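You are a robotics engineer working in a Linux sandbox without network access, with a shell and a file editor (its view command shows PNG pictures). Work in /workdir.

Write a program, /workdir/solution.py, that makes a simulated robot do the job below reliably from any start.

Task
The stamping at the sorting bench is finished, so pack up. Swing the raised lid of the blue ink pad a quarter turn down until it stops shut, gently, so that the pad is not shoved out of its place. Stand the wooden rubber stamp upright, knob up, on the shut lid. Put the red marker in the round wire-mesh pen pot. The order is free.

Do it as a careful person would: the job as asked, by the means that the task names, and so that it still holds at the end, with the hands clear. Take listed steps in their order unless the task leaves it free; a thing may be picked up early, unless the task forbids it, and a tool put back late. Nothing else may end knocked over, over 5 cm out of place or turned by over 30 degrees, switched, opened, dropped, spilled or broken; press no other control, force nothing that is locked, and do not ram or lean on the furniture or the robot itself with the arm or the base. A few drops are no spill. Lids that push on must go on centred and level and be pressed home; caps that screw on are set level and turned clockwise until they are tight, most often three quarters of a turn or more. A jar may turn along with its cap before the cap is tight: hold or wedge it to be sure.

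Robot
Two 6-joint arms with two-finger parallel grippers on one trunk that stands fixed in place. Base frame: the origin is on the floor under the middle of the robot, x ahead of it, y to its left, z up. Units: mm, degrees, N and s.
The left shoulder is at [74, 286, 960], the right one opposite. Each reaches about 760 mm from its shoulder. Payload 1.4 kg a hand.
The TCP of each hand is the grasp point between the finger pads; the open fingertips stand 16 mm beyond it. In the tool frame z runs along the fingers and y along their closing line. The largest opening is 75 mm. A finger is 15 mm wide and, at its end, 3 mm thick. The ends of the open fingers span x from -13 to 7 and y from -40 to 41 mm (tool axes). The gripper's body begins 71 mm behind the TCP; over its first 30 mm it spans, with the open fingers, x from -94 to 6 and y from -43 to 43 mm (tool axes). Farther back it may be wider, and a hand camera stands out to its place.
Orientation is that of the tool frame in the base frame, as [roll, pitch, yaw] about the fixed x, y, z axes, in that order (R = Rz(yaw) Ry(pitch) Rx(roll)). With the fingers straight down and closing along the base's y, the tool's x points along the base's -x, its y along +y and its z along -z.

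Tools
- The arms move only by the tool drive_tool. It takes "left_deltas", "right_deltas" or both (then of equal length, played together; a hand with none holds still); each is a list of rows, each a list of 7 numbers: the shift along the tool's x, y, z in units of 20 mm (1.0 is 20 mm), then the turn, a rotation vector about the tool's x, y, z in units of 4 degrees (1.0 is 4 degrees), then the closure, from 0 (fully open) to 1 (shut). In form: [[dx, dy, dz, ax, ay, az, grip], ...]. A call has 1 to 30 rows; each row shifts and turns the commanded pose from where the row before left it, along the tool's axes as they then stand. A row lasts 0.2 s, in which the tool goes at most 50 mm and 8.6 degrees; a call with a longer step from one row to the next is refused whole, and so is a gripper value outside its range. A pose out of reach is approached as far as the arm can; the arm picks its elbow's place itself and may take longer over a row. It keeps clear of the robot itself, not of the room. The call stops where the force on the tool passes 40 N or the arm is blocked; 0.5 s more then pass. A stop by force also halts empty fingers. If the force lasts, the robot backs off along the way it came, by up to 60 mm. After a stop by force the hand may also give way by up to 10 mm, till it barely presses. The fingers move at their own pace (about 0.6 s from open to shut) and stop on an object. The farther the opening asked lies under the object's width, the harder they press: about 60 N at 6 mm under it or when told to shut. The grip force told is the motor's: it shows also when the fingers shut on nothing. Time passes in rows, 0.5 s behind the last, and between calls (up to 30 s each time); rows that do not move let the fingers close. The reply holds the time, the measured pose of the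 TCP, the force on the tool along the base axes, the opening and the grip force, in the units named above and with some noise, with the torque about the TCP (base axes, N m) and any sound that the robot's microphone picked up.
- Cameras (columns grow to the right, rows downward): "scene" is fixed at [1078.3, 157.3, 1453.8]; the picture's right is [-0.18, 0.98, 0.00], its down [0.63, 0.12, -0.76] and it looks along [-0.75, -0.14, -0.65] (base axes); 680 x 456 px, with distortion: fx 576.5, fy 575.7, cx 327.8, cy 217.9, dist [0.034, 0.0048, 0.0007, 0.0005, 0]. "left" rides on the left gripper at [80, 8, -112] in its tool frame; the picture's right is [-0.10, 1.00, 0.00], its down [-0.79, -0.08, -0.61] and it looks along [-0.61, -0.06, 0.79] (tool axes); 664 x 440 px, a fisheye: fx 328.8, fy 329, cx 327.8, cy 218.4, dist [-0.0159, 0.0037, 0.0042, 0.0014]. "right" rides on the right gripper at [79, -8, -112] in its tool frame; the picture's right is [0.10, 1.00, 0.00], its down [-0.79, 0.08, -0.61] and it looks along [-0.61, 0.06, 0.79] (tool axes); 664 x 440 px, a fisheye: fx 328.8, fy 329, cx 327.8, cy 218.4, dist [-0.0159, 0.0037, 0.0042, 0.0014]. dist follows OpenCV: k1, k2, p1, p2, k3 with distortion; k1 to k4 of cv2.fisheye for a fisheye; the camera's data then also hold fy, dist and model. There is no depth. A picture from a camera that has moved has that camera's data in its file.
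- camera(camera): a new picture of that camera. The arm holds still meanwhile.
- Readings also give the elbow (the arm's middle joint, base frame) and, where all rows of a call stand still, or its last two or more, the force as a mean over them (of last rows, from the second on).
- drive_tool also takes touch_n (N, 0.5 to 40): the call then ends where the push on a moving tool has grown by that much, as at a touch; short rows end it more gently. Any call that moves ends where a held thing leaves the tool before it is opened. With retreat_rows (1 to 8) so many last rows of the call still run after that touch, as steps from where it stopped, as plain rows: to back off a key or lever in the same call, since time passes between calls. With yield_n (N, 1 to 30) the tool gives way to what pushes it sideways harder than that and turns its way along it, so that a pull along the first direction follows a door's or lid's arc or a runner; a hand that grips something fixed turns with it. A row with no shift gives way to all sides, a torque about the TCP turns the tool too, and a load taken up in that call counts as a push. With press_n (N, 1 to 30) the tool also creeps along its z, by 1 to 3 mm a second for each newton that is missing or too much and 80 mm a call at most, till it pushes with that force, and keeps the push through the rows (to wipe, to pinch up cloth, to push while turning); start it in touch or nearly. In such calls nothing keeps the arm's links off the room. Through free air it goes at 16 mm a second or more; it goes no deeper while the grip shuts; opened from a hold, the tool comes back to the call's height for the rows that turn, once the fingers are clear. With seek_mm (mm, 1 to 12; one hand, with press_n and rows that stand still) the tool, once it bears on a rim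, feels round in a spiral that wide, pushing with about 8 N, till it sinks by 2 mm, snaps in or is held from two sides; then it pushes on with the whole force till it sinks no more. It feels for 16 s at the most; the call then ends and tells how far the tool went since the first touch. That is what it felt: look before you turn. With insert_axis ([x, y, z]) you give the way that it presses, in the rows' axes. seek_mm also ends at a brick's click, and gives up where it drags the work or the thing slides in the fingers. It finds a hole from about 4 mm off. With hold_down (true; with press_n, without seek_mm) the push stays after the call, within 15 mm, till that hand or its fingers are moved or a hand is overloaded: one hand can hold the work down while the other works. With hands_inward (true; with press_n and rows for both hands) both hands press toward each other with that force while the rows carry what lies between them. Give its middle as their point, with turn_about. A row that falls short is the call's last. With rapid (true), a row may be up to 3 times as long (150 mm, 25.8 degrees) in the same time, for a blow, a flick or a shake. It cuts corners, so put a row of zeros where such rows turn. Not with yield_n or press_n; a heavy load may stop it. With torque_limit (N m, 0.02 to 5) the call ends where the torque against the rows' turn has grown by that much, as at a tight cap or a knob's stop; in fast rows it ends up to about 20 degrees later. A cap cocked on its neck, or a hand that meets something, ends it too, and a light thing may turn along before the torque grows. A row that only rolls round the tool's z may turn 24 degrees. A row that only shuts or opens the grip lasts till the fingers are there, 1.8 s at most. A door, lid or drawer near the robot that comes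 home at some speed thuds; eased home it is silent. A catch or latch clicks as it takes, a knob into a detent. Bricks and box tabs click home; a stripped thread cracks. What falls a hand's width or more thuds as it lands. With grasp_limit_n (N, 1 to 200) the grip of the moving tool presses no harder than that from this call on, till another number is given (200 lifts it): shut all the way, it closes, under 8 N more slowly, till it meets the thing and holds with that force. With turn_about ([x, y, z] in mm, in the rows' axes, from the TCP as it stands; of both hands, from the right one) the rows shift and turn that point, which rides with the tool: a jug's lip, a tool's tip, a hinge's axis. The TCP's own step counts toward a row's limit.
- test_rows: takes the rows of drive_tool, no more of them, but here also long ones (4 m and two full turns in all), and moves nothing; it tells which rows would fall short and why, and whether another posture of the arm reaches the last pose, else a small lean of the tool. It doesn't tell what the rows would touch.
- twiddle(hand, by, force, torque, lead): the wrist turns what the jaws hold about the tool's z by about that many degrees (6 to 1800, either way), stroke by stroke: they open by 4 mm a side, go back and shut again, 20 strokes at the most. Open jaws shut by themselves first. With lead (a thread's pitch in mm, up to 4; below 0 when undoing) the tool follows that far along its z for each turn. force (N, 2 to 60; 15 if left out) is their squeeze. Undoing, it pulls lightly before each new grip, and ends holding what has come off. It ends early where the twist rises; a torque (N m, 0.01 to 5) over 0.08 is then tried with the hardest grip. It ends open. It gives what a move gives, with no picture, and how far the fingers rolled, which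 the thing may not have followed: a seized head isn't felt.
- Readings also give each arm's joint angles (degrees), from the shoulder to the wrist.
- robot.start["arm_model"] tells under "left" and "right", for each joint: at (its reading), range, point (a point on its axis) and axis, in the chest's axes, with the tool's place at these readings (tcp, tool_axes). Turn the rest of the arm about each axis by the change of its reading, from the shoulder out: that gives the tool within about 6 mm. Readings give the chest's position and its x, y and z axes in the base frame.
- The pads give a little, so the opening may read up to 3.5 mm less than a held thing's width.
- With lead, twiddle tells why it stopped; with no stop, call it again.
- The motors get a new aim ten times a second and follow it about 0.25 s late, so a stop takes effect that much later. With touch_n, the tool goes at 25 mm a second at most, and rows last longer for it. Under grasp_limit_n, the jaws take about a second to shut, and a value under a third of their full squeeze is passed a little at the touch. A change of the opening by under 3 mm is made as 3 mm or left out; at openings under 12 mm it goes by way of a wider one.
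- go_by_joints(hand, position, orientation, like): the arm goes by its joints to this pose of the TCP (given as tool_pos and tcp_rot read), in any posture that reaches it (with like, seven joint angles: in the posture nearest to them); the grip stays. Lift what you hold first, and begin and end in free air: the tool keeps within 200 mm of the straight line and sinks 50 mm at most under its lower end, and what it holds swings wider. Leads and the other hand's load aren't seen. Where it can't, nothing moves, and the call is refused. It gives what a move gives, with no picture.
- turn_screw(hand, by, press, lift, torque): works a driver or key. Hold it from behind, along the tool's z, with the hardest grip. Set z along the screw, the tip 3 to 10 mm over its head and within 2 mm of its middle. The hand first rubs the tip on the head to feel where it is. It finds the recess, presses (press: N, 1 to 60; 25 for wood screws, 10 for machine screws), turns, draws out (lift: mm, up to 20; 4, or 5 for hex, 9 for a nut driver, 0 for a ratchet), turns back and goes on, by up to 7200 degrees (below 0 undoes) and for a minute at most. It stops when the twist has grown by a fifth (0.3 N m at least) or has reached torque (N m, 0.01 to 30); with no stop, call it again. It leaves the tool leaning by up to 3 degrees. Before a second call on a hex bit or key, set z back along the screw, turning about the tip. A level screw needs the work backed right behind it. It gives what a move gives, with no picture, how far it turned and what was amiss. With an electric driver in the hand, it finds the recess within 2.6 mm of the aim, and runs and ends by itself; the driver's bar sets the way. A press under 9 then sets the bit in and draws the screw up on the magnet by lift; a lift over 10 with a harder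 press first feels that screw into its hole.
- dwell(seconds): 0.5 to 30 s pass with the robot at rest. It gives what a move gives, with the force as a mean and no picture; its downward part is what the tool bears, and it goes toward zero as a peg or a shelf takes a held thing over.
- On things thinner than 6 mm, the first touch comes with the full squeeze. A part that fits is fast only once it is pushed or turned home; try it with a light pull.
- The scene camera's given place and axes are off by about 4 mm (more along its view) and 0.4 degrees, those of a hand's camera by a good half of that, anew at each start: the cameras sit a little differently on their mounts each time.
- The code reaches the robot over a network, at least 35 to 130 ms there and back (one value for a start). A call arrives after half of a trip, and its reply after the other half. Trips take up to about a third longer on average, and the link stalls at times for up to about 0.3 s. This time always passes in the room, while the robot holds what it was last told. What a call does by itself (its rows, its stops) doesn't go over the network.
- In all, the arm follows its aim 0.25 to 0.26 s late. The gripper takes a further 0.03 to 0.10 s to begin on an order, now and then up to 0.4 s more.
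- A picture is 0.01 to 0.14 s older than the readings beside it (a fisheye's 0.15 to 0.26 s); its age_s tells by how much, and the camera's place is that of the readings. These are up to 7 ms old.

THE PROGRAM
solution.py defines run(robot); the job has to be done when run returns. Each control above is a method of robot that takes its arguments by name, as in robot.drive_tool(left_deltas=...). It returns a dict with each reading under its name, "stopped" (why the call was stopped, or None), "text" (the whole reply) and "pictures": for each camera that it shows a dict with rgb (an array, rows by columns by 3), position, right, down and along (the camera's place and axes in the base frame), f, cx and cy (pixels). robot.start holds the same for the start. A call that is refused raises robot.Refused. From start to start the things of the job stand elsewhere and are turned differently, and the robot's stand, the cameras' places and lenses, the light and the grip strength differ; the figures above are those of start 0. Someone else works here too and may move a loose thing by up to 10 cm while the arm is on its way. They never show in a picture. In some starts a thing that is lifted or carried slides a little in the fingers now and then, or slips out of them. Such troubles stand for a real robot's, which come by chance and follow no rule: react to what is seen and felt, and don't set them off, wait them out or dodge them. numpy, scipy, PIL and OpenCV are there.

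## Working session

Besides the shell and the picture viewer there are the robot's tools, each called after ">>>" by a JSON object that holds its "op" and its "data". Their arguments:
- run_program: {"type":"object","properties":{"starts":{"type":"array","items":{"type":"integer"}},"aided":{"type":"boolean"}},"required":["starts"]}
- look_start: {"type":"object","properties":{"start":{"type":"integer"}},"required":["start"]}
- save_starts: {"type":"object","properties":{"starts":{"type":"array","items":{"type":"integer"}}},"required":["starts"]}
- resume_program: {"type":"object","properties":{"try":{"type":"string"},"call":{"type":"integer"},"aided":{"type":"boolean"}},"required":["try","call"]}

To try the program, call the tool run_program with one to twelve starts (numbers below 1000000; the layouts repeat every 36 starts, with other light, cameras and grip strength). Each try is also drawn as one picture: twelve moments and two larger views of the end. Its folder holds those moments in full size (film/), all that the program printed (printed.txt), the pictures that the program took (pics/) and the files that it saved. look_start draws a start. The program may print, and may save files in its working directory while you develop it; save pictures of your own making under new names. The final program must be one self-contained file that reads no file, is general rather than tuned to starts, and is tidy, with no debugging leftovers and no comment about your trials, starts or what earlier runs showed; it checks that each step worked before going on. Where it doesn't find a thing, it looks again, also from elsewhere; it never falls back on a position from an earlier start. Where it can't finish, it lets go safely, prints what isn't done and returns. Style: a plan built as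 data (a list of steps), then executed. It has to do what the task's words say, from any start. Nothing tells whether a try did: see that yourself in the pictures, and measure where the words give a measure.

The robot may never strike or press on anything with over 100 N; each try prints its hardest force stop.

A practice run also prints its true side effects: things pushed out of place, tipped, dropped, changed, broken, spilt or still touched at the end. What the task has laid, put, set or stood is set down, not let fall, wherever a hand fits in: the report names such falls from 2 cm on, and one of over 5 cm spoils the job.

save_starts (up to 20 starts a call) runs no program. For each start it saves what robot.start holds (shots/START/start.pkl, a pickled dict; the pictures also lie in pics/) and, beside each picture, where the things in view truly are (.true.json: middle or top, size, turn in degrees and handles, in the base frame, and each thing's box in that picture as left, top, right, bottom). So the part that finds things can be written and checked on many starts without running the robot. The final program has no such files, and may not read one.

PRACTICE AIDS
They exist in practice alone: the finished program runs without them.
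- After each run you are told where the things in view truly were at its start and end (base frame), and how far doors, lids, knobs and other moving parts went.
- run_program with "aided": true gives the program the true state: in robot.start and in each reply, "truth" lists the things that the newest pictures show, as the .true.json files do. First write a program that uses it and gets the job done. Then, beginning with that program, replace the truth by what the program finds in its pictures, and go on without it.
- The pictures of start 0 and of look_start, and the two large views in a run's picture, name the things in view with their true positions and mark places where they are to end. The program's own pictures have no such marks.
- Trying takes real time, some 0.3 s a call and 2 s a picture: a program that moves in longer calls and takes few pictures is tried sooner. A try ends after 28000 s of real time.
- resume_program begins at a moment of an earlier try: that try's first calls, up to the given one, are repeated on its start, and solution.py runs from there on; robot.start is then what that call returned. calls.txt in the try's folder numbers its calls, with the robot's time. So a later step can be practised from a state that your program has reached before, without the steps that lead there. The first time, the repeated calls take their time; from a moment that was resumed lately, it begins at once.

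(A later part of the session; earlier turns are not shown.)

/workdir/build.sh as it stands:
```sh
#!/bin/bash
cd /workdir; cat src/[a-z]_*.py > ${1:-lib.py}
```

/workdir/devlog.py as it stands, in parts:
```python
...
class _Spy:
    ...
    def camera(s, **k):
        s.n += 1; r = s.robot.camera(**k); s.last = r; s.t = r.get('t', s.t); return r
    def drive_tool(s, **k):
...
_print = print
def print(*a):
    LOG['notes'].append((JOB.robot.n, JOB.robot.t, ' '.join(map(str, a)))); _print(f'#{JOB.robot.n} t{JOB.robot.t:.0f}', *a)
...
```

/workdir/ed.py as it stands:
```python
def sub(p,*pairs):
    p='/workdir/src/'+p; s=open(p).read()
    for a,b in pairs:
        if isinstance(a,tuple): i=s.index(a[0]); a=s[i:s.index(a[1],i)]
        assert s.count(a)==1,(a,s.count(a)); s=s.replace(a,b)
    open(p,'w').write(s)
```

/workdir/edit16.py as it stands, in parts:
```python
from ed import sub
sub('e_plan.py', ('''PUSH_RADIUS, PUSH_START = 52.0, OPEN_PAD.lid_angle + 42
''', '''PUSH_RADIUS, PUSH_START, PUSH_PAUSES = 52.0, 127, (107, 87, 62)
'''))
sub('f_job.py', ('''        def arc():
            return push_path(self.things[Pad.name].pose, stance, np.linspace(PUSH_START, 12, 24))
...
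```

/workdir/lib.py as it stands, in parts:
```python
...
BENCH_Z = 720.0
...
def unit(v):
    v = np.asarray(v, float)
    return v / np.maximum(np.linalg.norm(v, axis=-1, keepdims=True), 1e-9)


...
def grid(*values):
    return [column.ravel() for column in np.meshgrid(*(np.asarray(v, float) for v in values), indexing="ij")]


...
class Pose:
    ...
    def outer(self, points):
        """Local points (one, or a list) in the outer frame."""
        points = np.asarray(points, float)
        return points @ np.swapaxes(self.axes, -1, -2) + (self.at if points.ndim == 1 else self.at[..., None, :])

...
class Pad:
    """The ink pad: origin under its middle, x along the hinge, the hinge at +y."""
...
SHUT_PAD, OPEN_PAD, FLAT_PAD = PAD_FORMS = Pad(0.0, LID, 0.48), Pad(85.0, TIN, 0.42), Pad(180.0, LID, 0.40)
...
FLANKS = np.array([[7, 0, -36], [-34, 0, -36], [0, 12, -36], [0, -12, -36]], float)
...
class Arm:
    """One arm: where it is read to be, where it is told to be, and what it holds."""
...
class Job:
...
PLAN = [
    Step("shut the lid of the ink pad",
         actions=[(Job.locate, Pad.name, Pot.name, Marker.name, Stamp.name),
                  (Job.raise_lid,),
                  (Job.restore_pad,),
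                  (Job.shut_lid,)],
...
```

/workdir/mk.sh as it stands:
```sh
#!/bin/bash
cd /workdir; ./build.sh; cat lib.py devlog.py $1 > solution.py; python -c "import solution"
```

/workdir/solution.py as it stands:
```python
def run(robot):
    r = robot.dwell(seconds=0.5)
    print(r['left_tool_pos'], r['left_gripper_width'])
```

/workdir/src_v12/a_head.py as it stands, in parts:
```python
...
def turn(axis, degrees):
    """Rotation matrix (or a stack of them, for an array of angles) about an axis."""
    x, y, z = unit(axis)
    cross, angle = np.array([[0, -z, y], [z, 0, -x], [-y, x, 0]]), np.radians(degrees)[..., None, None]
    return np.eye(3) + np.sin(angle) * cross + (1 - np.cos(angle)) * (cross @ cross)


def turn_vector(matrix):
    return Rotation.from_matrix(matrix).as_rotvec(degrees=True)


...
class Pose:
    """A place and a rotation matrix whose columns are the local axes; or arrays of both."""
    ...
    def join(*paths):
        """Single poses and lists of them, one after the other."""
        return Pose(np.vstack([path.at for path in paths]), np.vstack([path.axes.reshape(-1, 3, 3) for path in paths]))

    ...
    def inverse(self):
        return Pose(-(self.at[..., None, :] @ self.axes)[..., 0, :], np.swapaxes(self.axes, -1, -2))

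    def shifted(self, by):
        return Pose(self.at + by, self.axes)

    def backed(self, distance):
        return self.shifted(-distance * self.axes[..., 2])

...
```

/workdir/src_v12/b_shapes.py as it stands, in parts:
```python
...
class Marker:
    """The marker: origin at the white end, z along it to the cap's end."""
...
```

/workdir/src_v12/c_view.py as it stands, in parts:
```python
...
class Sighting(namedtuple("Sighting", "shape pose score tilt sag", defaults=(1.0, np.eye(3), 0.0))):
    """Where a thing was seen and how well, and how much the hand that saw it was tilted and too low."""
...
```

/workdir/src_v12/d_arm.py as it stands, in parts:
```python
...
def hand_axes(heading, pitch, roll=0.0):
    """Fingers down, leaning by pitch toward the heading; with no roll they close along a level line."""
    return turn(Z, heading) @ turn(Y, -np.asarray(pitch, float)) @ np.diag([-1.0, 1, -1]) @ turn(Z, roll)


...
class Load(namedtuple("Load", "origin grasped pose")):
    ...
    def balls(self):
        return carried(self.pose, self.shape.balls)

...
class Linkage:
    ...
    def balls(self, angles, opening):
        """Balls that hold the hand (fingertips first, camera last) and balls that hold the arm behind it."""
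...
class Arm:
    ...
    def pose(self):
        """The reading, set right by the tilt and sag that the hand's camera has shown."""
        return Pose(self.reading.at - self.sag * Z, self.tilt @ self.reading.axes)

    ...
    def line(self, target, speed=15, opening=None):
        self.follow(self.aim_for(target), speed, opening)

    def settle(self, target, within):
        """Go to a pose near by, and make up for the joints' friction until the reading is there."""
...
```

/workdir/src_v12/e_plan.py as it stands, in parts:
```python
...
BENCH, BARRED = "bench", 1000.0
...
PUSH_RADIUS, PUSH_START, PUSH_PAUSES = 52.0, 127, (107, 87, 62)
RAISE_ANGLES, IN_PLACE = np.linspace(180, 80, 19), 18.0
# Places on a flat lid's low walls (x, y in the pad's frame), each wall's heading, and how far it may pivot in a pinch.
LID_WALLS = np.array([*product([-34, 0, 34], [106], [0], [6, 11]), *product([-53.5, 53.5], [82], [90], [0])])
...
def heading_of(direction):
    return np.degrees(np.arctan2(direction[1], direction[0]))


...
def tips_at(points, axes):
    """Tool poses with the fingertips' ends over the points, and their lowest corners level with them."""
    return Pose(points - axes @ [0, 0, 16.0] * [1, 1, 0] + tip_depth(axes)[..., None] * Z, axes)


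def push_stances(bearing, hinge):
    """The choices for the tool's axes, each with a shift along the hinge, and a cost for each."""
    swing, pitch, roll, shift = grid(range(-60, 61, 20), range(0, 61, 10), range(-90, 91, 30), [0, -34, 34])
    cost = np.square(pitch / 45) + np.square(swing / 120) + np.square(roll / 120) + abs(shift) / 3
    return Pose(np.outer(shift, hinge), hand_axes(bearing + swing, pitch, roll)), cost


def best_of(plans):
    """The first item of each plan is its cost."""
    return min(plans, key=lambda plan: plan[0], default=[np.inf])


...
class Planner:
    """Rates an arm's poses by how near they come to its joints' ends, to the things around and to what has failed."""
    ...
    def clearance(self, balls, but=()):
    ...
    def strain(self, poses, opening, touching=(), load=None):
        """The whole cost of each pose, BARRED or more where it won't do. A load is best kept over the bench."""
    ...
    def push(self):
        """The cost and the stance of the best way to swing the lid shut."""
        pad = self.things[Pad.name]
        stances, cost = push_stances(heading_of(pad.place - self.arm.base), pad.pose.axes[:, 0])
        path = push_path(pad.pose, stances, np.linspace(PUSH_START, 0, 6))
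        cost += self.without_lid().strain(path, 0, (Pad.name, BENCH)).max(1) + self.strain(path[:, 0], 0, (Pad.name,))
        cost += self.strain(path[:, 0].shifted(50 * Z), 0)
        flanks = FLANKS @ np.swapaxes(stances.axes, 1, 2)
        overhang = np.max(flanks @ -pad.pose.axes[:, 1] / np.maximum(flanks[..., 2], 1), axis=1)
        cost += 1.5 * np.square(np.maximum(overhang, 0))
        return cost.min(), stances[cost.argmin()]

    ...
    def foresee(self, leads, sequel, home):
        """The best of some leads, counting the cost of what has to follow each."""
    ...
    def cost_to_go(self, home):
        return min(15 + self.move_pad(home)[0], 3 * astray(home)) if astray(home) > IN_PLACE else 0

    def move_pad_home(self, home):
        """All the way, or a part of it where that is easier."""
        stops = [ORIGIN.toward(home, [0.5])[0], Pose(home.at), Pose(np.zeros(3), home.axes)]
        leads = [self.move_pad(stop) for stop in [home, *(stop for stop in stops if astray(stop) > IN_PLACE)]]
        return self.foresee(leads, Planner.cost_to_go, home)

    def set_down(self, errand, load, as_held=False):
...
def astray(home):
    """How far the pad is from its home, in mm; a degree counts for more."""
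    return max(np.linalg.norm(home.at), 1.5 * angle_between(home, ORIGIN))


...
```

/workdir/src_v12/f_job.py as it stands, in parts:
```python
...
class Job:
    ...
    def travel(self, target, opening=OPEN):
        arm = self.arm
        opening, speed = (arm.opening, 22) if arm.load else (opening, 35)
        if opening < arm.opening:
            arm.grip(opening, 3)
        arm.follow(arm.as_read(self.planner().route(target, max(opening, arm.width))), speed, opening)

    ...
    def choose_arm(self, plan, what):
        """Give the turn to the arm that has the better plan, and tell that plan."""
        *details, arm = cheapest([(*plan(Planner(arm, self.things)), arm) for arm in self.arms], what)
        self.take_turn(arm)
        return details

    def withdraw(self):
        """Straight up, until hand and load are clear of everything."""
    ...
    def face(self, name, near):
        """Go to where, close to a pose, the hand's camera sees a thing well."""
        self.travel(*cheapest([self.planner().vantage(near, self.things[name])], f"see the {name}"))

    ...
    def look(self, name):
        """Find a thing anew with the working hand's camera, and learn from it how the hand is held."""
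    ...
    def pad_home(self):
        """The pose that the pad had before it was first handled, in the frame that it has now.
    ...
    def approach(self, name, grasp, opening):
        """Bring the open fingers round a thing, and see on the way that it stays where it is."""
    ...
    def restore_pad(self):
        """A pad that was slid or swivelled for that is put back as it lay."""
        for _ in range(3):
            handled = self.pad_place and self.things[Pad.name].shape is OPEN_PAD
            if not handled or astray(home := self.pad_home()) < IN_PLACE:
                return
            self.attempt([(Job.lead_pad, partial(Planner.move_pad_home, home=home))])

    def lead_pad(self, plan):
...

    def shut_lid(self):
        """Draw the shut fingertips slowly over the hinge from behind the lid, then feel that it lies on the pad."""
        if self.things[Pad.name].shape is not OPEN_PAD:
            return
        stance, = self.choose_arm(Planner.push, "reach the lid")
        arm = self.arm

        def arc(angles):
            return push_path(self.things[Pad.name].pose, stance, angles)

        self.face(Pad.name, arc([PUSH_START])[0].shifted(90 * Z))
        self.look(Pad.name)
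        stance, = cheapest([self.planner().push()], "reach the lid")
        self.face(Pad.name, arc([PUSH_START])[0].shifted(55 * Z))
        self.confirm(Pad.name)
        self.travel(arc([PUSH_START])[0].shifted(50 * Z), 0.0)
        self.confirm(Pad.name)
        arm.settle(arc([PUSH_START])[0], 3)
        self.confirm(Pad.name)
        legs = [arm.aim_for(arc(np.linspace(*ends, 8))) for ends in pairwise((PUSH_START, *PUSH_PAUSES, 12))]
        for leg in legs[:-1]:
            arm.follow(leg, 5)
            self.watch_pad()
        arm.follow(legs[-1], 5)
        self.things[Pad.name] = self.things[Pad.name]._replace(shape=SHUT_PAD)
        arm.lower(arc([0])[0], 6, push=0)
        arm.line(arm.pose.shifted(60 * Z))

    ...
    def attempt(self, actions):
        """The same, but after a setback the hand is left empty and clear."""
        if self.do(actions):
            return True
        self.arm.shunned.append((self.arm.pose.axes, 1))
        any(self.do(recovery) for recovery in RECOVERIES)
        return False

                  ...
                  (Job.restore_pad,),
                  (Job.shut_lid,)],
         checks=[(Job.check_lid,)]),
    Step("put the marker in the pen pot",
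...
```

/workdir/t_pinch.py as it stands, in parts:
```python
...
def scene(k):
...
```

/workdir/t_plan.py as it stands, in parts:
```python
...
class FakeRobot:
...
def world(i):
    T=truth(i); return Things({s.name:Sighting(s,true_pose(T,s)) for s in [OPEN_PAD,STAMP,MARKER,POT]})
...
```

```bash
cd /workdir; cat > exp29.py <<'E'
def _pad(job):
    r = job.robot.robot.camera(camera='scene'); job.robot.n += 1
    return np.array({t['name']: t for t in r['truth']}['ink pad']['centre'])
def _run(robot):
    job = Job(robot); job.forms[Pad.name] = [SHUT_PAD]; arm = job.arm = job.arms[1]
    p = _pad(job); job.things[Pad.name] = Sighting(SHUT_PAD, Pose([*p[:2], BENCH_Z], turn(Z, -9)))
    start = tips_at(np.array([p[0], p[1] + 58, BENCH_Z + 7]), hand_axes(heading_of(p - arm.base), 0))
    job.travel(start.shifted(70 * Z), 0.0); arm.settle(start.shifted(15 * Z), 2); arm.settle(start, 2)
    for i in range(22):
        arm.line(Pose([*(arm.pose.at[:2] + [0, -3]), start.at[2]], start.axes), 4); q = _pad(job); _print(job.robot.n, (q - p).round(1), end='; ')
        if np.linalg.norm(q - p) > 22: break
    arm.line(arm.pose.shifted(12 * Y)); arm.line(arm.pose.shifted(60 * Z))
E
./mk.sh exp29.py; tail -3 runs/106_start3105/calls.txt
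```

```text
98 217.6 s camera
99 218.6 s camera
100 222.7 s camera
```

>>> {"op": "resume_program", "data": {"try": "106_start3105", "call": 100, "aided": true}}

```text
start 3105: the program ran to its end; ended at 247 s after 41 calls; force stops 0; side effects: ink pad was pushed out of place; picture: runs/116_start3105/film.png
truly, at the start (base frame, mm): ink pad lid middle [495.0, -55.0, 764.0], turned to 85.0 degrees (shut 0.0, open 180.0); rubber stamp middle [314.0, -197.0, 759.0], turned -63.0 degrees; ink pad middle [496.0, -94.0, 726.0], turned 2.0 degrees; red marker middle [465.0, 105.0, 727.0], turned -90.0 degrees; pen pot middle [389.0, 275.0, 769.0], turned 102.0 degrees; marker cap middle [532.0, 105.0, 727.0], turned -90.0 degrees
truly, at the end (base frame, mm): ink pad lid middle [437.0, -168.0, 733.0], turned to -0.0 degrees (shut 0.0, open 180.0); rubber stamp middle [314.0, -197.0, 759.0], turned -63.0 degrees; ink pad middle [437.0, -168.0, 726.0], turned -2.0 degrees; red marker middle [465.0, 105.0, 727.0], turned -90.0 degrees; pen pot middle [389.0, 275.0, 769.0], turned 102.0 degrees; marker cap middle [532.0, 105.0, 727.0], turned -90.0 degrees; oblong transfer offcut middle [700.0, -227.0, 725.0], its own corners [[685.0, -202.0, 724.0], [687.0, -254.0, 724.0], [715.0, -253.0, 724.0], [713.0, -201.0, 724.0]], 100% lying open; cut-out transfer middle [723.0, -211.0, 725.0], its own corners [[697.0, -186.0, 724.0], [697.0, -235.0, 726.0], [749.0, -217.0, 724.0], [749.0, -204.0, 724.0]], 100% lying open; oblong clear tub middle [699.0, 41.0, 754.0], turned -92.0 degrees; pointed transfer offcut middle [736.0, -261.0, 724.0], its own corners [[721.0, -251.0, 724.0], [721.0, -251.0, 724.0], [747.0, -273.0, 724.0], [750.0,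 -252.0, 724.0]], 100% lying open; blank grey slip middle [693.0, -443.0, 731.0], its own corners [[681.0, -416.0, 730.0], [684.0, -471.0, 730.0], [705.0, -470.0, 730.0], [702.0, -415.0, 729.0]], 100% lying open; coral bowl middle [864.0, -111.0, 763.0], turned -90.0 degrees
truly, parts that move: ink pad lid turns from 0 (shut) to 180 (open) degrees: 85 at the start, -0 to 180 on the way, -0 at the end; large catalogue cover turns from 0 (shut) to 178 (open) degrees: -0 at the start, -0 to -0 on the way, -0 at the end
11 [0. 0. 0.]; 13 [0. 0. 0.]; 15 [0. 0. 0.]; 17 [0. 0. 0.]; 19 [0. 0. 0.]; 21 [0. 0. 0.]; 23 [0. 0. 0.]; 25 [ 0. -3.  0.]; 27 [ 1. -6.  0.]; 29 [ 1. -8.  0.]; 31 [  1. -11.   0.]; 33 [  1. -13.   0.]; 35 [  1. -17.   0.]; 37 [  2. -19.   0.]; 39 [  2. -22.   0.];
```

```bash
cd /workdir; cat > solution.py <<'E'
def run(robot):
    robot.drive_tool(right_deltas=[[0,0,-1,0,0,0,1]]*3)
E
```

```text
(no output)
```

>>> {"op": "resume_program", "data": {"try": "116_start3105", "call": 127}}

```text
start 3105: the program ran to its end; ended at 240 s after 1 calls; force stops 0; side effects: none; picture: runs/117_start3105/film.png
truly, at the start (base frame, mm): ink pad lid middle [495.0, -55.0, 764.0], turned to 85.0 degrees (shut 0.0, open 180.0); rubber stamp middle [314.0, -197.0, 759.0], turned -63.0 degrees; ink pad middle [496.0, -94.0, 726.0], turned 2.0 degrees; red marker middle [465.0, 105.0, 727.0], turned -90.0 degrees; pen pot middle [389.0, 275.0, 769.0], turned 102.0 degrees; marker cap middle [532.0, 105.0, 727.0], turned -90.0 degrees
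truly, at the end (base frame, mm): ink pad lid middle [436.0, -152.0, 733.0], turned to -0.0 degrees (shut 0.0, open 180.0); rubber stamp middle [314.0, -197.0, 759.0], turned -63.0 degrees; ink pad middle [436.0, -152.0, 726.0], turned -8.0 degrees; red marker middle [465.0, 105.0, 727.0], turned -90.0 degrees; pen pot middle [389.0, 275.0, 769.0], turned 102.0 degrees; marker cap middle [532.0, 105.0, 727.0], turned -90.0 degrees; oblong transfer offcut middle [700.0, -227.0, 725.0], its own corners [[685.0, -202.0, 724.0], [687.0, -254.0, 724.0], [715.0, -253.0, 724.0], [713.0, -201.0, 724.0]], 100% lying open; oblong clear tub middle [699.0, 41.0, 754.0], turned -92.0 degrees; cut-out transfer middle [723.0, -211.0, 725.0], its own corners [[697.0, -186.0, 724.0], [697.0, -235.0, 726.0], [749.0, -217.0, 724.0], [749.0, -204.0, 724.0]], 100% lying open; pointed transfer offcut middle [736.0, -261.0, 724.0], its own corners [[721.0, -251.0, 724.0], [721.0, -251.0, 724.0], [747.0, -273.0, 724.0], [750.0, -252.0, 724.0]], 100% lying open; blank grey slip middle [693.0, -443.0, 731.0], its own corners [[681.0, -416.0, 730.0], [684.0, -471.0, 730.0], [705.0, -470.0, 730.0], [702.0, -415.0, 729.0]], 100% lying open; coral bowl middle [864.0, -111.0, 763.0], turned -90.0 degrees
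truly, parts that move: ink pad lid turns from 0 (shut) to 180 (open) degrees: 85 at the start, -0 to 85 on the way, -0 at the end
```

```bash
cd /workdir; cp v/solution_107.py solution.py; grep -l "raise_or_slide" *.py; cat t_side.py; ls shots | wc -l; cat dev.py | head -60; cat src/a_head.py | sed -n 1,103p
```

```text
lib.py
solution.py
t_160.py
t_pinch11.py
from t_pinch import *
import lib
ALL=lib.LID_WALLS.copy()
def two(k):
    s=scene(k)
    if not s: return
    W,A=s; out=[]
    for walls in (ALL[:3],ALL[3:]):
        lib.LID_WALLS=walls
        out.append(min(Planner(a,W).raise_lid()[0] for a in A))
    return out
if __name__=='__main__':
    with mp.Pool(2) as p: R=np.array([r for r in p.imap(two,range(160)) if r])
    print(len(R),'far ok',(R[:,0]<900).mean(),'far<40',(R[:,0]<40).mean(),'either',(R.min(1)<900).mean(),'side chosen',((R[:,1]<R[:,0])&(R[:,1]<900)).mean(),'side by 15',((R[:,1]+15<R[:,0])&(R[:,1]<900)).mean())
156
import pickle, json, time, sys
from lib import *
from sheet import sheet
def truth(i):
    T={}
    for c in ['left','right','scene']:
        for t in json.load(open(f'/workdir/shots/{i}/pics/000_{c}.true.json'))['things']: T[t['name']]=t
    return T
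def true_pose(T,shape):
    t=T[shape.name]; c=np.array(t['centre'],float)
    if shape.name=='red marker':
        R=turn(Z,t['yaw']+90); return Pose(np.array([*c[:2],720])+R@X*7.75,R)@shape.rest
    return Pose(np.array([*c[:2],720.]),turn(Z,t['yaw']))
def draw(v,shape,pose,r=None,size=400,gain=1.4,spots=True):
    t=shape.template(pose.inner(v.camera.at),3.5)
    u,w=v.project(pose.outer(t.points)); cx,cy=int((u.min()+u.max())/2),int((w.min()+w.max())/2)
    r=r or int(max(np.ptp(u),np.ptp(w))/2*1.25)+3; s=size/(2*r)
    M=np.array([[s,0,size/2-s*cx],[0,s,size/2-s*cy]])
    im=cv2.warpAffine(np.clip(v.picture['rgb'][:,:,::-1]*gain,0,255).astype(np.uint8),M,(size,size),flags=cv2.INTER_CUBIC)
    for a,b in zip(u,w): cv2.circle(im,(int(round(s*(a-cx)+size/2)),int(round(s*(b-cy)+size/2))),1,(0,255,0),-1)
    if spots:
        u,w=v.project(pose.outer(t.spots))
        for a,b,c in zip(u,w,t.colours): cv2.drawMarker(im,(int(s*(a-cx)+size/2),int(s*(b-cy)+size/2)),{WOOD:(0,0,255),RED:(0,255,255),WHITE:(255,0,0),GREY:(255,255,255),TIN:(255,255,0),CLOTH:(255,128,0)}[c],0,5)
    return im
def perr(shape,p,q):
    d=p.outer(shape.key_spot)-q.outer(shape.key_spot); y=turn_vector(p.axes@q.axes.T)[2]
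    per=360 if shape in (OPEN_PAD,FLAT_PAD,MARKER) else 180
    return d, (0 if shape is POT else (y+per/2)%per-per/2)
FORMS={Pad.name:(OPEN_PAD,SHUT_PAD,FLAT_PAD),Pot.name:(POT,),Marker.name:(MARKER,),Stamp.name:(STAMP,STAMP_ON_SIDE,STAMP_ON_END)}
"""Pack up the stamping bench: shut the ink pad, stand the stamp on it, put the marker in the pen pot.

Units are mm and degrees, in the robot's base frame unless a name says otherwise.
"""
from collections import namedtuple
from copy import copy
from functools import partial
from itertools import combinations_with_replacement, pairwise, product

import cv2
import numpy as np
from scipy.spatial import ConvexHull
from scipy.spatial.transform import Rotation

BENCH_Z = 720.0
X, Y, Z = np.eye(3)


# ---------------------------------------------------------------- geometry

def unit(v):
    v = np.asarray(v, float)
    return v / np.maximum(np.linalg.norm(v, axis=-1, keepdims=True), 1e-9)


def turn(axis, degrees):
    """Rotation matrix (or a stack of them, for an array of angles) about an axis."""
    x, y, z = unit(axis)
    cross, angle = np.array([[0, -z, y], [z, 0, -x], [-y, x, 0]]), np.radians(degrees)[..., None, None]
    return np.eye(3) + np.sin(angle) * cross + (1 - np.cos(angle)) * (cross @ cross)


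def turn_vector(matrix):
    return Rotation.from_matrix(matrix).as_rotvec(degrees=True)


def ramp(value, low, high):
    return np.clip((value - low) / (high - low), 0, 1)


def grid(*values):
    return [column.ravel() for column in np.meshgrid(*(np.asarray(v, float) for v in values), indexing="ij")]


def spaced(low, high, step):
    """Middles of the equal pieces, about a step long, of an interval."""
    count = max(1, round((high - low) / step))
    return low + (np.arange(count) + 0.5) * (high - low) / count


class Pose:
    """A place and a rotation matrix whose columns are the local axes; or arrays of both."""

    def __init__(self, at, axes=np.eye(3)):
        at, axes = np.asarray(at, float), np.asarray(axes, float)
        shape = np.broadcast_shapes(at.shape[:-1], axes.shape[:-2])
        self.at, self.axes = np.broadcast_to(at, (*shape, 3)), np.broadcast_to(axes, (*shape, 3, 3))

    @staticmethod
    def join(*paths):
        """Single poses and lists of them, one after the other."""
        return Pose(np.vstack([path.at for path in paths]), np.vstack([path.axes.reshape(-1, 3, 3) for path in paths]))

    def __getitem__(self, index):
        return Pose(self.at[index], self.axes[index])

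    def __matmul__(self, other):
        return Pose((self.axes @ other.at[..., None])[..., 0] + self.at, self.axes @ other.axes)

    def outer(self, points):
        """Local points (one, or a list) in the outer frame."""
        points = np.asarray(points, float)
        return points @ np.swapaxes(self.axes, -1, -2) + (self.at if points.ndim == 1 else self.at[..., None, :])

    def inner(self, points):
        """Outer points in the frame of a single pose."""
        return (np.asarray(points, float) - self.at) @ self.axes

    def inverse(self):
        return Pose(-(self.at[..., None, :] @ self.axes)[..., 0, :], np.swapaxes(self.axes, -1, -2))

    def shifted(self, by):
        return Pose(self.at + by, self.axes)

    def backed(self, distance):
        return self.shifted(-distance * self.axes[..., 2])

    def toward(self, other, shares):
        """Poses so many shares of the straight way to another."""
        turns = Rotation.from_rotvec(np.outer(shares, turn_vector(other.axes @ self.axes.T)), degrees=True)
        return Pose(self.at + np.outer(shares, other.at - self.at), turns.as_matrix() @ self.axes)


ORIGIN = Pose(np.zeros(3))


def angle_between(poses, other):
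    return np.linalg.norm(turn_vector(poses.axes @ other.axes.T), axis=-1)


def separation(poses, other):
    """Millimetres plus degrees."""
    return np.linalg.norm(poses.at - other.at, axis=-1) + angle_between(poses, other)
```

```bash
cd /workdir; cat t_pinch11.py; sed -n 1,40p t_pinch.py
```

```text
from t_pinch import *
def two(k):
    s=scene(k)
    if not s: return
    W,A=s; p=now=W[Pad.name].pose; t=time.time(); d=[]
    for f in [Planner.raise_or_slide,Planner.raise_lid]+3*[Planner.move_pad_home]:
        home=now.inverse()@p; flat=W[Pad.name].shape is FLAT_PAD
        if flat!=(f is not Planner.move_pad_home) or not flat and astray(home)<IN_PLACE: continue
        b=best_of(f(Planner(a,W),home) for a in A)
        if b[0]>=BARRED: d.append('barred'); break
        g=b[3]; now=now@g.pose; W[Pad.name]=g._replace(pose=now); d.append(f'{b[0]:.0f}{"F" if g.shape is FLAT_PAD else "O"}({g.pose.at[0]:.0f},{g.pose.at[1]:.0f},{turn_vector(g.pose.axes)[2]:.0f})')
    ok=W[Pad.name].shape is OPEN_PAD and astray(now.inverse()@p)<41
    return (len(d),ok),f'{k} {p.at[:2].round()} {heading_of(p.axes[:,1]):.0f} {" ".join(d)} {time.time()-t:.0f}s {"ok" if ok else "FAIL"}'
if __name__=='__main__':
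    R=[]
    with mp.Pool(2) as p:
        for s in p.imap(two,eval(sys.argv[1])):
            if s:
                R.append(s[0])
                if s[0][0]>2 or not s[0][1] or 'barred' in s[1] or 'F(' in s[1]: print(s[1],flush=True)
    R=np.array(R); print(len(R),R[:,1].mean(),np.bincount(R[:,0]))
from t_plan import *
def scene(k):
    i=k%36; rng=np.random.default_rng(k)
    r=FakeRobot(i); W=world(i); pad=W[Pad.name].pose
    for _ in range(50):
        a=np.radians(rng.uniform(-50,50)); d=rng.uniform(55,95)
        p=pad@Pose([d*np.sin(a),-d*np.cos(a),0],turn(Z,rng.uniform(-15,15)))
        pts=p.outer(np.array(list(product([-55,0,55],[-36,0,36,72,108],[5.]))))
        if p.at[0]<600 and all(min(s.distance(W[n].pose.inner(pts)).min() for s in W[n].shape.solids)>12 for n in W if n!=Pad.name): break
    else: return None
    W[Pad.name]=Sighting(FLAT_PAD,p); return W,[Arm(r,h) for h in ('left','right')]
def one(k):
    s=scene(k)
    if not s: return
    W,A=s; p=W[Pad.name].pose; t=time.time()
    plans=[(*Planner(a,W).handover(b),a) for a,b in (A,A[::-1])]
    b=min(plans,key=lambda p:p[0]); d=''
    if b[0]<BARRED: d=f'{b[-1].side} wall {b[1].outer(16*Z).round().astype(int).tolist()} z {b[1].axes[:,2].round(1).tolist()} angle {b[2]} start {b[4]:.0f} pz {(b[3][:,2]@p.axes).round(1).tolist()}'
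    return b[0],f'{k} {p.at[:2].round()} {heading_of(p.axes[:,1]):.0f} {[round(float(x[0]),1) for x in plans]} {d} {time.time()-t:.1f}s'
if __name__=='__main__':
    R=[]
    with mp.Pool(2) as p:
        for s in p.imap(one,eval(sys.argv[1])):
            if s:
                R.append(s[0])
                if len(sys.argv)<3 or s[0]>float(sys.argv[2]): print(s[1],flush=True)
    R=np.array(R); print(len(R),(R<BARRED).mean(0),(R<20).mean(0))
```

```bash
cd /workdir; export OMP_NUM_THREADS=1 OPENBLAS_NUM_THREADS=1; cat > t_pinch12.py <<'E'
from t_pinch import *
def two(k):
    s=scene(k)
    if not s: return
    W,A=s; p=now=W[Pad.name].pose; t=time.time(); d=[]; gap=99; back=99
    for f in [Planner.raise_or_slide,Planner.raise_lid]+3*[Planner.move_pad_home]:
        home=now.inverse()@p; flat=W[Pad.name].shape is FLAT_PAD
        if flat!=(f is not Planner.move_pad_home) or not flat and astray(home)<IN_PLACE: continue
        b=best_of((*f(Planner(a,W),home),a) for a in A)
        if b[0]>=BARRED and Marker.name in W:
            d.append('marker first'); del W[Marker.name]; W[Pot.name]=W[Pot.name]._replace(shape=FULL_POT); b=best_of((*f(Planner(a,W),home),a) for a in A)
        if b[0]>=BARRED: d.append('barred'); break
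        a=b[-1]; P=Planner(a,W)
        def g(path):
            h,l=a.linkage.balls(a.linkage.inverse(path)[0],0); return min(P.clearance(h[:,2*len(FINGER_BALLS):],(Pad.name,)).min(),P.clearance(l[:,4:],(Pad.name,)).min())
        gap=min(gap,g(now@b[1])); back=min(back,g(now@b[1][-1:].backed(30)))
        g=b[3]; now=now@g.pose; W[Pad.name]=g._replace(pose=now); d.append(f'{b[0]:.0f}{"F" if g.shape is FLAT_PAD else "O"}({g.pose.at[0]:.0f},{g.pose.at[1]:.0f},{turn_vector(g.pose.axes)[2]:.0f})')
    ok=W[Pad.name].shape is OPEN_PAD and astray(now.inverse()@p)<41
    return (len(d),ok,gap,back),f'{k} {p.at[:2].round()} {heading_of(p.axes[:,1]):.0f} {" ".join(d)} gap {gap:.0f} {back:.0f} {"ok" if ok else "FAIL"}'
if __name__=='__main__':
    R=[]
    with mp.Pool(2) as p:
        for s in p.imap(two,eval(sys.argv[1])):
            if s:
                R.append(s[0])
                if not s[0][1] or 'barred' in s[1] or 'marker' in s[1] or min(s[0][2:])<1: print(s[1],flush=True)
    R=np.array(R); print(len(R),R[:,1].mean(),np.bincount(R[:,0].astype(int)),np.percentile(R[:,2],[5,10,25,50]).round(),np.percentile(R[:,3],[5,10,25,50]).round())
E
./build.sh; time python t_pinch12.py "range(108)"
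```

```text
1 [ 531. -190.] 70 29O(0,0,10) gap -7 17 ok
5 [584. -42.] -164 62O(0,0,70) 22O(0,0,-70) gap 2 -3 ok
7 [363. -74.] 2 55F(0,40,0) 42O(0,0,-40) 0O(26,-31,40) gap 1 5 ok
13 [ 218. -368.] -114 190F(-40,0,-40) 155O(0,0,20) 60O(19,7,10) marker first barred gap -1 13 ok
15 [ 314. -298.] -88 54O(0,0,20) 0O(0,0,-20) gap -7 5 ok
18 [ 346. -164.] -4 63F(0,0,-40) 50O(0,0,0) 0O(0,0,40) gap -7 5 ok
19 [ 487. -224.] 83 31O(0,0,0) gap 5 -21 ok
20 [ 231. -469.] 45 47O(0,0,-30) 0O(0,0,30) gap -7 5 ok
30 [ 514. -138.] 52 33O(0,0,-10) gap -9 -12 ok
42 [390. -74.] -24 26O(0,0,0) gap 12 -4 ok
49 [ 280. -403.] -126 59O(0,0,40) 0O(0,0,-40) gap -7 5 ok
51 [ 334. -316.] -96 55O(0,0,30) 0O(0,0,-30) gap -7 5 ok
54 [ 360. -142.] -10 53F(0,0,-40) 40O(0,0,30) gap -7 5 ok
69 [465. -55.] -102 28O(0,0,0) gap 1 12 ok
70 [373.  29.] -101 42F(0,0,-40) 29O(0,0,30) gap 1 18 ok
73 [ 533. -164.] 74 25O(0,0,10) gap -10 17 ok
77 [595. -37.] -164 229F(-40,40,0) 211O(0,0,30) 87O(7,-27,-15) 70O(14,-24,0) marker first barred gap -1 -24 ok
79 [376. -86.] -8 60F(0,40,0) 46O(0,0,-30) 0O(20,-35,30) gap -0 17 ok
85 [ 295. -442.] -124 67O(0,0,40) 0O(0,0,-40) gap -7 -2 ok
87 [ 315. -306.] -90 55O(0,0,30) 0O(0,0,-30) gap -7 5 ok
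90 [ 348. -160.] 4 66F(0,0,40) 52O(0,0,-40) gap 4 -18 ok
91 [ 466. -218.] 100 29O(0,0,-10) gap -7 6 ok
92 [ 255. -487.] 54 62F(40,40,0) 45O(0,0,-30) 0O(-15,-55,30) gap -7 5 ok
94 [462.  -6.] -44 19O(0,0,0) gap -0 17 ok
96 [ 588. -190.] 86 19O(0,0,0) gap -5 17 ok
93 1.0 [ 0 39 44  7  1  1  1] [-7. -7.  2.  7.] [-3.  2.  5. 16.]
real	6m26.428s
user	12m8.693s
sys	0m10.267s
```

```bash
cd /workdir; export OMP_NUM_THREADS=1 OPENBLAS_NUM_THREADS=1; python - <<'E'
from ed import sub
sub('e_plan.py',
('''RAISE_ANGLES, IN_PLACE = np.linspace(180, 80, 19), 18.0
''','''RAISE_ANGLES, NEAR_HOME, AT_HOME = np.linspace(180, 80, 19), 18.0, 9.0
'''),
('''def push_stances(bearing, hinge):
    """The choices for the tool's axes, each with a shift along the hinge, and a cost for each."""
    swing, pitch, roll, shift = grid(range(-60, 61, 20), range(0, 61, 10), range(-90, 91, 30), [0, -34, 34])
    cost = np.square(pitch / 45) + np.square(swing / 120) + np.square(roll / 120) + abs(shift) / 3
    return Pose(np.outer(shift, hinge), hand_axes(bearing + swing, pitch, roll)), cost
''','''def push_stances(bearing, forward, shifts):
    """The choices for the tool's axes in a push, each with a shift to the side, and a cost for each.
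    The fingertips are to touch first, so the fingers' flanks should not overhang them."""
    swing, pitch, roll, shift = grid(range(-60, 61, 20), range(0, 61, 10), range(-90, 91, 30), shifts)
    stances = Pose(np.outer(shift, np.cross(Z, forward)), hand_axes(bearing + swing, pitch, roll))
    flanks = FLANKS @ np.swapaxes(stances.axes, 1, 2)
    overhang = np.maximum(flanks @ forward / np.maximum(flanks[..., 2], 1), 0).max(1)
    cost = np.square(pitch / 45) + np.square(swing / 120) + np.square(roll / 120) + abs(shift) / 3
    return stances, cost + 1.5 * np.square(overhang)
'''),
('''        stances, cost = push_stances(heading_of(pad.place - self.arm.base), pad.pose.axes[:, 0])
''','''        stances, cost = push_stances(heading_of(pad.place - self.arm.base), -pad.pose.axes[:, 1], [0, -34, 34])
'''),
('''        flanks = FLANKS @ np.swapaxes(stances.axes, 1, 2)
        overhang = np.max(flanks @ -pad.pose.axes[:, 1] / np.maximum(flanks[..., 2], 1), axis=1)
        cost += 1.5 * np.square(np.maximum(overhang, 0))
''',''),
('''if astray(home) > IN_PLACE else 0''','''if astray(home) > NEAR_HOME else 0'''),
('''if astray(stop) > IN_PLACE)]]
        return self.foresee(leads, Planner.cost_to_go, home)
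''','''if astray(stop) > NEAR_HOME)]]
        return self.foresee(leads, Planner.cost_to_go, home)

    def nudge(self, shift):
        """The cost of the best way to shift the shut pad along one of its axes, and its path in the pad's frame.
        The shut fingertips push at the middle of a side."""
        pad, forward = self.things[Pad.name].pose, unit(shift)
        stances, cost = push_stances(heading_of(pad.at - self.arm.base), pad.axes @ forward, [0])
        touch = 7 * Z - forward * [Pad.HALF_LENGTH + 5, Pad.HALF_WIDTH + 5, 0]
        paths = tips_at(pad.outer([touch - 18 * forward, touch + shift]), stances.axes[:, None])
        cost += self.strain(paths, 0, (Pad.name, BENCH)).max(1) + self.strain(paths[:, 0].shifted(50 * Z), 0)
        return cost.min(), pad.inverse() @ paths[cost.argmin()]
'''))
sub('f_job.py',
('''        """A pad that was slid or swivelled for that is put back as it lay."""
        for _ in range(3):
            handled = self.pad_place and self.things[Pad.name].shape is OPEN_PAD
            if not handled or astray(home := self.pad_home()) < IN_PLACE:
                return
            self.attempt([(Job.lead_pad, partial(Planner.move_pad_home, home=home))])
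''','''        """A pad that was slid or swivelled for that is put back as it lay: roughly while open, finely once shut."""
        for _ in range(3 if self.pad_place else 0):
            home, shape = self.pad_home(), self.things[Pad.name].shape
            if shape is OPEN_PAD and astray(home) > NEAR_HOME:
                self.attempt([(Job.lead_pad, partial(Planner.move_pad_home, home=home))])
            elif shape is SHUT_PAD and np.linalg.norm(home.at) > AT_HOME:
                self.attempt([(Job.nudge_pad, home.at * (abs(home.at) == abs(home.at).max()))])
            else:
                return
'''),
('''    def shut_lid(self):
''','''    def nudge_pad(self, shift):
        """Push the shut pad along by a little, from the side."""
        way, = self.choose_arm(partial(Planner.nudge, shift=shift), "put the pad back")

        def path():
            return self.things[Pad.name].pose @ way

        self.face(Pad.name, path()[0].shifted(100 * Z))
        self.look(Pad.name)
        self.approach(Pad.name, lambda: path()[0], 0.0)
        self.arm.line(path()[1], 4)
        self.arm.line(path()[0].shifted(20 * Z), 8)
        pad = self.things[Pad.name]
        self.things[Pad.name] = pad._replace(pose=pad.pose @ Pose(shift))
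        self.withdraw()

    def shut_lid(self):
'''),
('''                  (Job.shut_lid,)],
''','''                  (Job.shut_lid,),
                  (Job.restore_pad,)],
'''))
E
./build.sh; awk 'length>120' lib.py; grep -n IN_PLACE lib.py; python - <<'E'
from t_plan import *
import importlib.util
sp=importlib.util.spec_from_file_location('old','v/solution_107.py'); old=importlib.util.module_from_spec(sp); sp.loader.exec_module(old)
# same stances as before?
for yaw in (0,50,200):
    R=turn(Z,yaw); a,c=push_stances(20,-R[:,1],[0,-34,34]); b,d=old.push_stances(20,R[:,0]); print(np.abs(a.at-b.at).max(),np.abs(a.axes-b.axes).max())
res=[]
for i in range(36):
    r=FakeRobot(i); W=world(i); W[Pad.name]=W[Pad.name]._replace(shape=SHUT_PAD); A=[Arm(r,h) for h in ('left','right')]
    t=time.time(); res.append([min(Planner(a,W).nudge(15*w)[0] for a in A) for w in (X,-X,Y,-Y)])
res=np.array(res); print(res.round().astype(int).tolist(),(res<BARRED).mean(),time.time()-t)
E
```

```text
0.0 0.0
0.0 0.0
0.0 0.0
[[0, 0, 0, 0], [0, 1, 0, 1], [6, 0, 1, 1], [0, 0, 0, 0], [0, 0, 0, 0], [0, 3, 2, 0], [0, 0, 0, 0], [0, 0, 1, 0], [0, 1, 0, 0], [0, 1, 0, 0], [0, 2, 2, 0], [0, 1, 0, 0], [3, 0, 2, 0], [0, 2045, 0, 1], [1, 0, 0, 0], [0, 0, 0, 0], [1, 0, 2, 0], [0, 0, 0, 0], [0, 0, 0, 0], [0, 1, 0, 0], [7, 0, 0, 0], [2, 0, 1, 0], [1, 0, 0, 1], [0, 0, 0, 1], [0, 2, 0, 1], [1, 0, 0, 0], [1, 0, 0, 0], [0, 1, 0, 0], [2, 6, 1, 1], [0, 0, 0, 0], [0, 2, 0, 1], [1, 0, 0, 0], [0, 3, 0, 1], [0, 0, 0, 0], [0, 0, 0, 0], [0, 1, 0, 0]] 0.9930555555555556 0.1869058609008789
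```

```bash
cd /workdir; cat > exp30.py <<'E'
def _pad(job):
    for c in ('scene', 'right', 'left'):
        r = job.robot.robot.camera(camera=c); job.robot.n += 1; T = {t['name']: t for t in r['truth']}
        if 'ink pad' in T: return np.array(T['ink pad']['centre']), T['ink pad']['yaw']
_nudge = Job.nudge_pad
def nudge_pad(self, shift):
    a = _pad(self); R = self.things[Pad.name].pose.axes; _nudge(self, shift); b = _pad(self)
    _print(' nudge', shift.round()[:2], 'got', ((b[0] - a[0]) @ R).round()[:2], round(b[1] - a[1]), end=';')
Job.nudge_pad = nudge_pad
def _run(robot):
    job = Job(robot)
    job.attempt([PLAN[0].actions[0], (Job.raise_lid,), (Job.pad_home,)]); a = _pad(job)
    rng = np.random.default_rng(int(abs(a[0][0] * 7 + a[0][1]))); want = rng.uniform(12, 28) * turn(Z, rng.uniform(0, 360)) @ X
    job.attempt([(Job.shut_lid,)])
    job.pad_place = job.pad_place.shifted(want)
    job.attempt([(Job.restore_pad,)]); b = _pad(job)
    _print(' want', want.round()[:2], 'left', (a[0] + want - b[0]).round()[:2], 'yaw', round(b[1] - a[1]))
E
./mk.sh exp30.py
```

```text
(no output)
```

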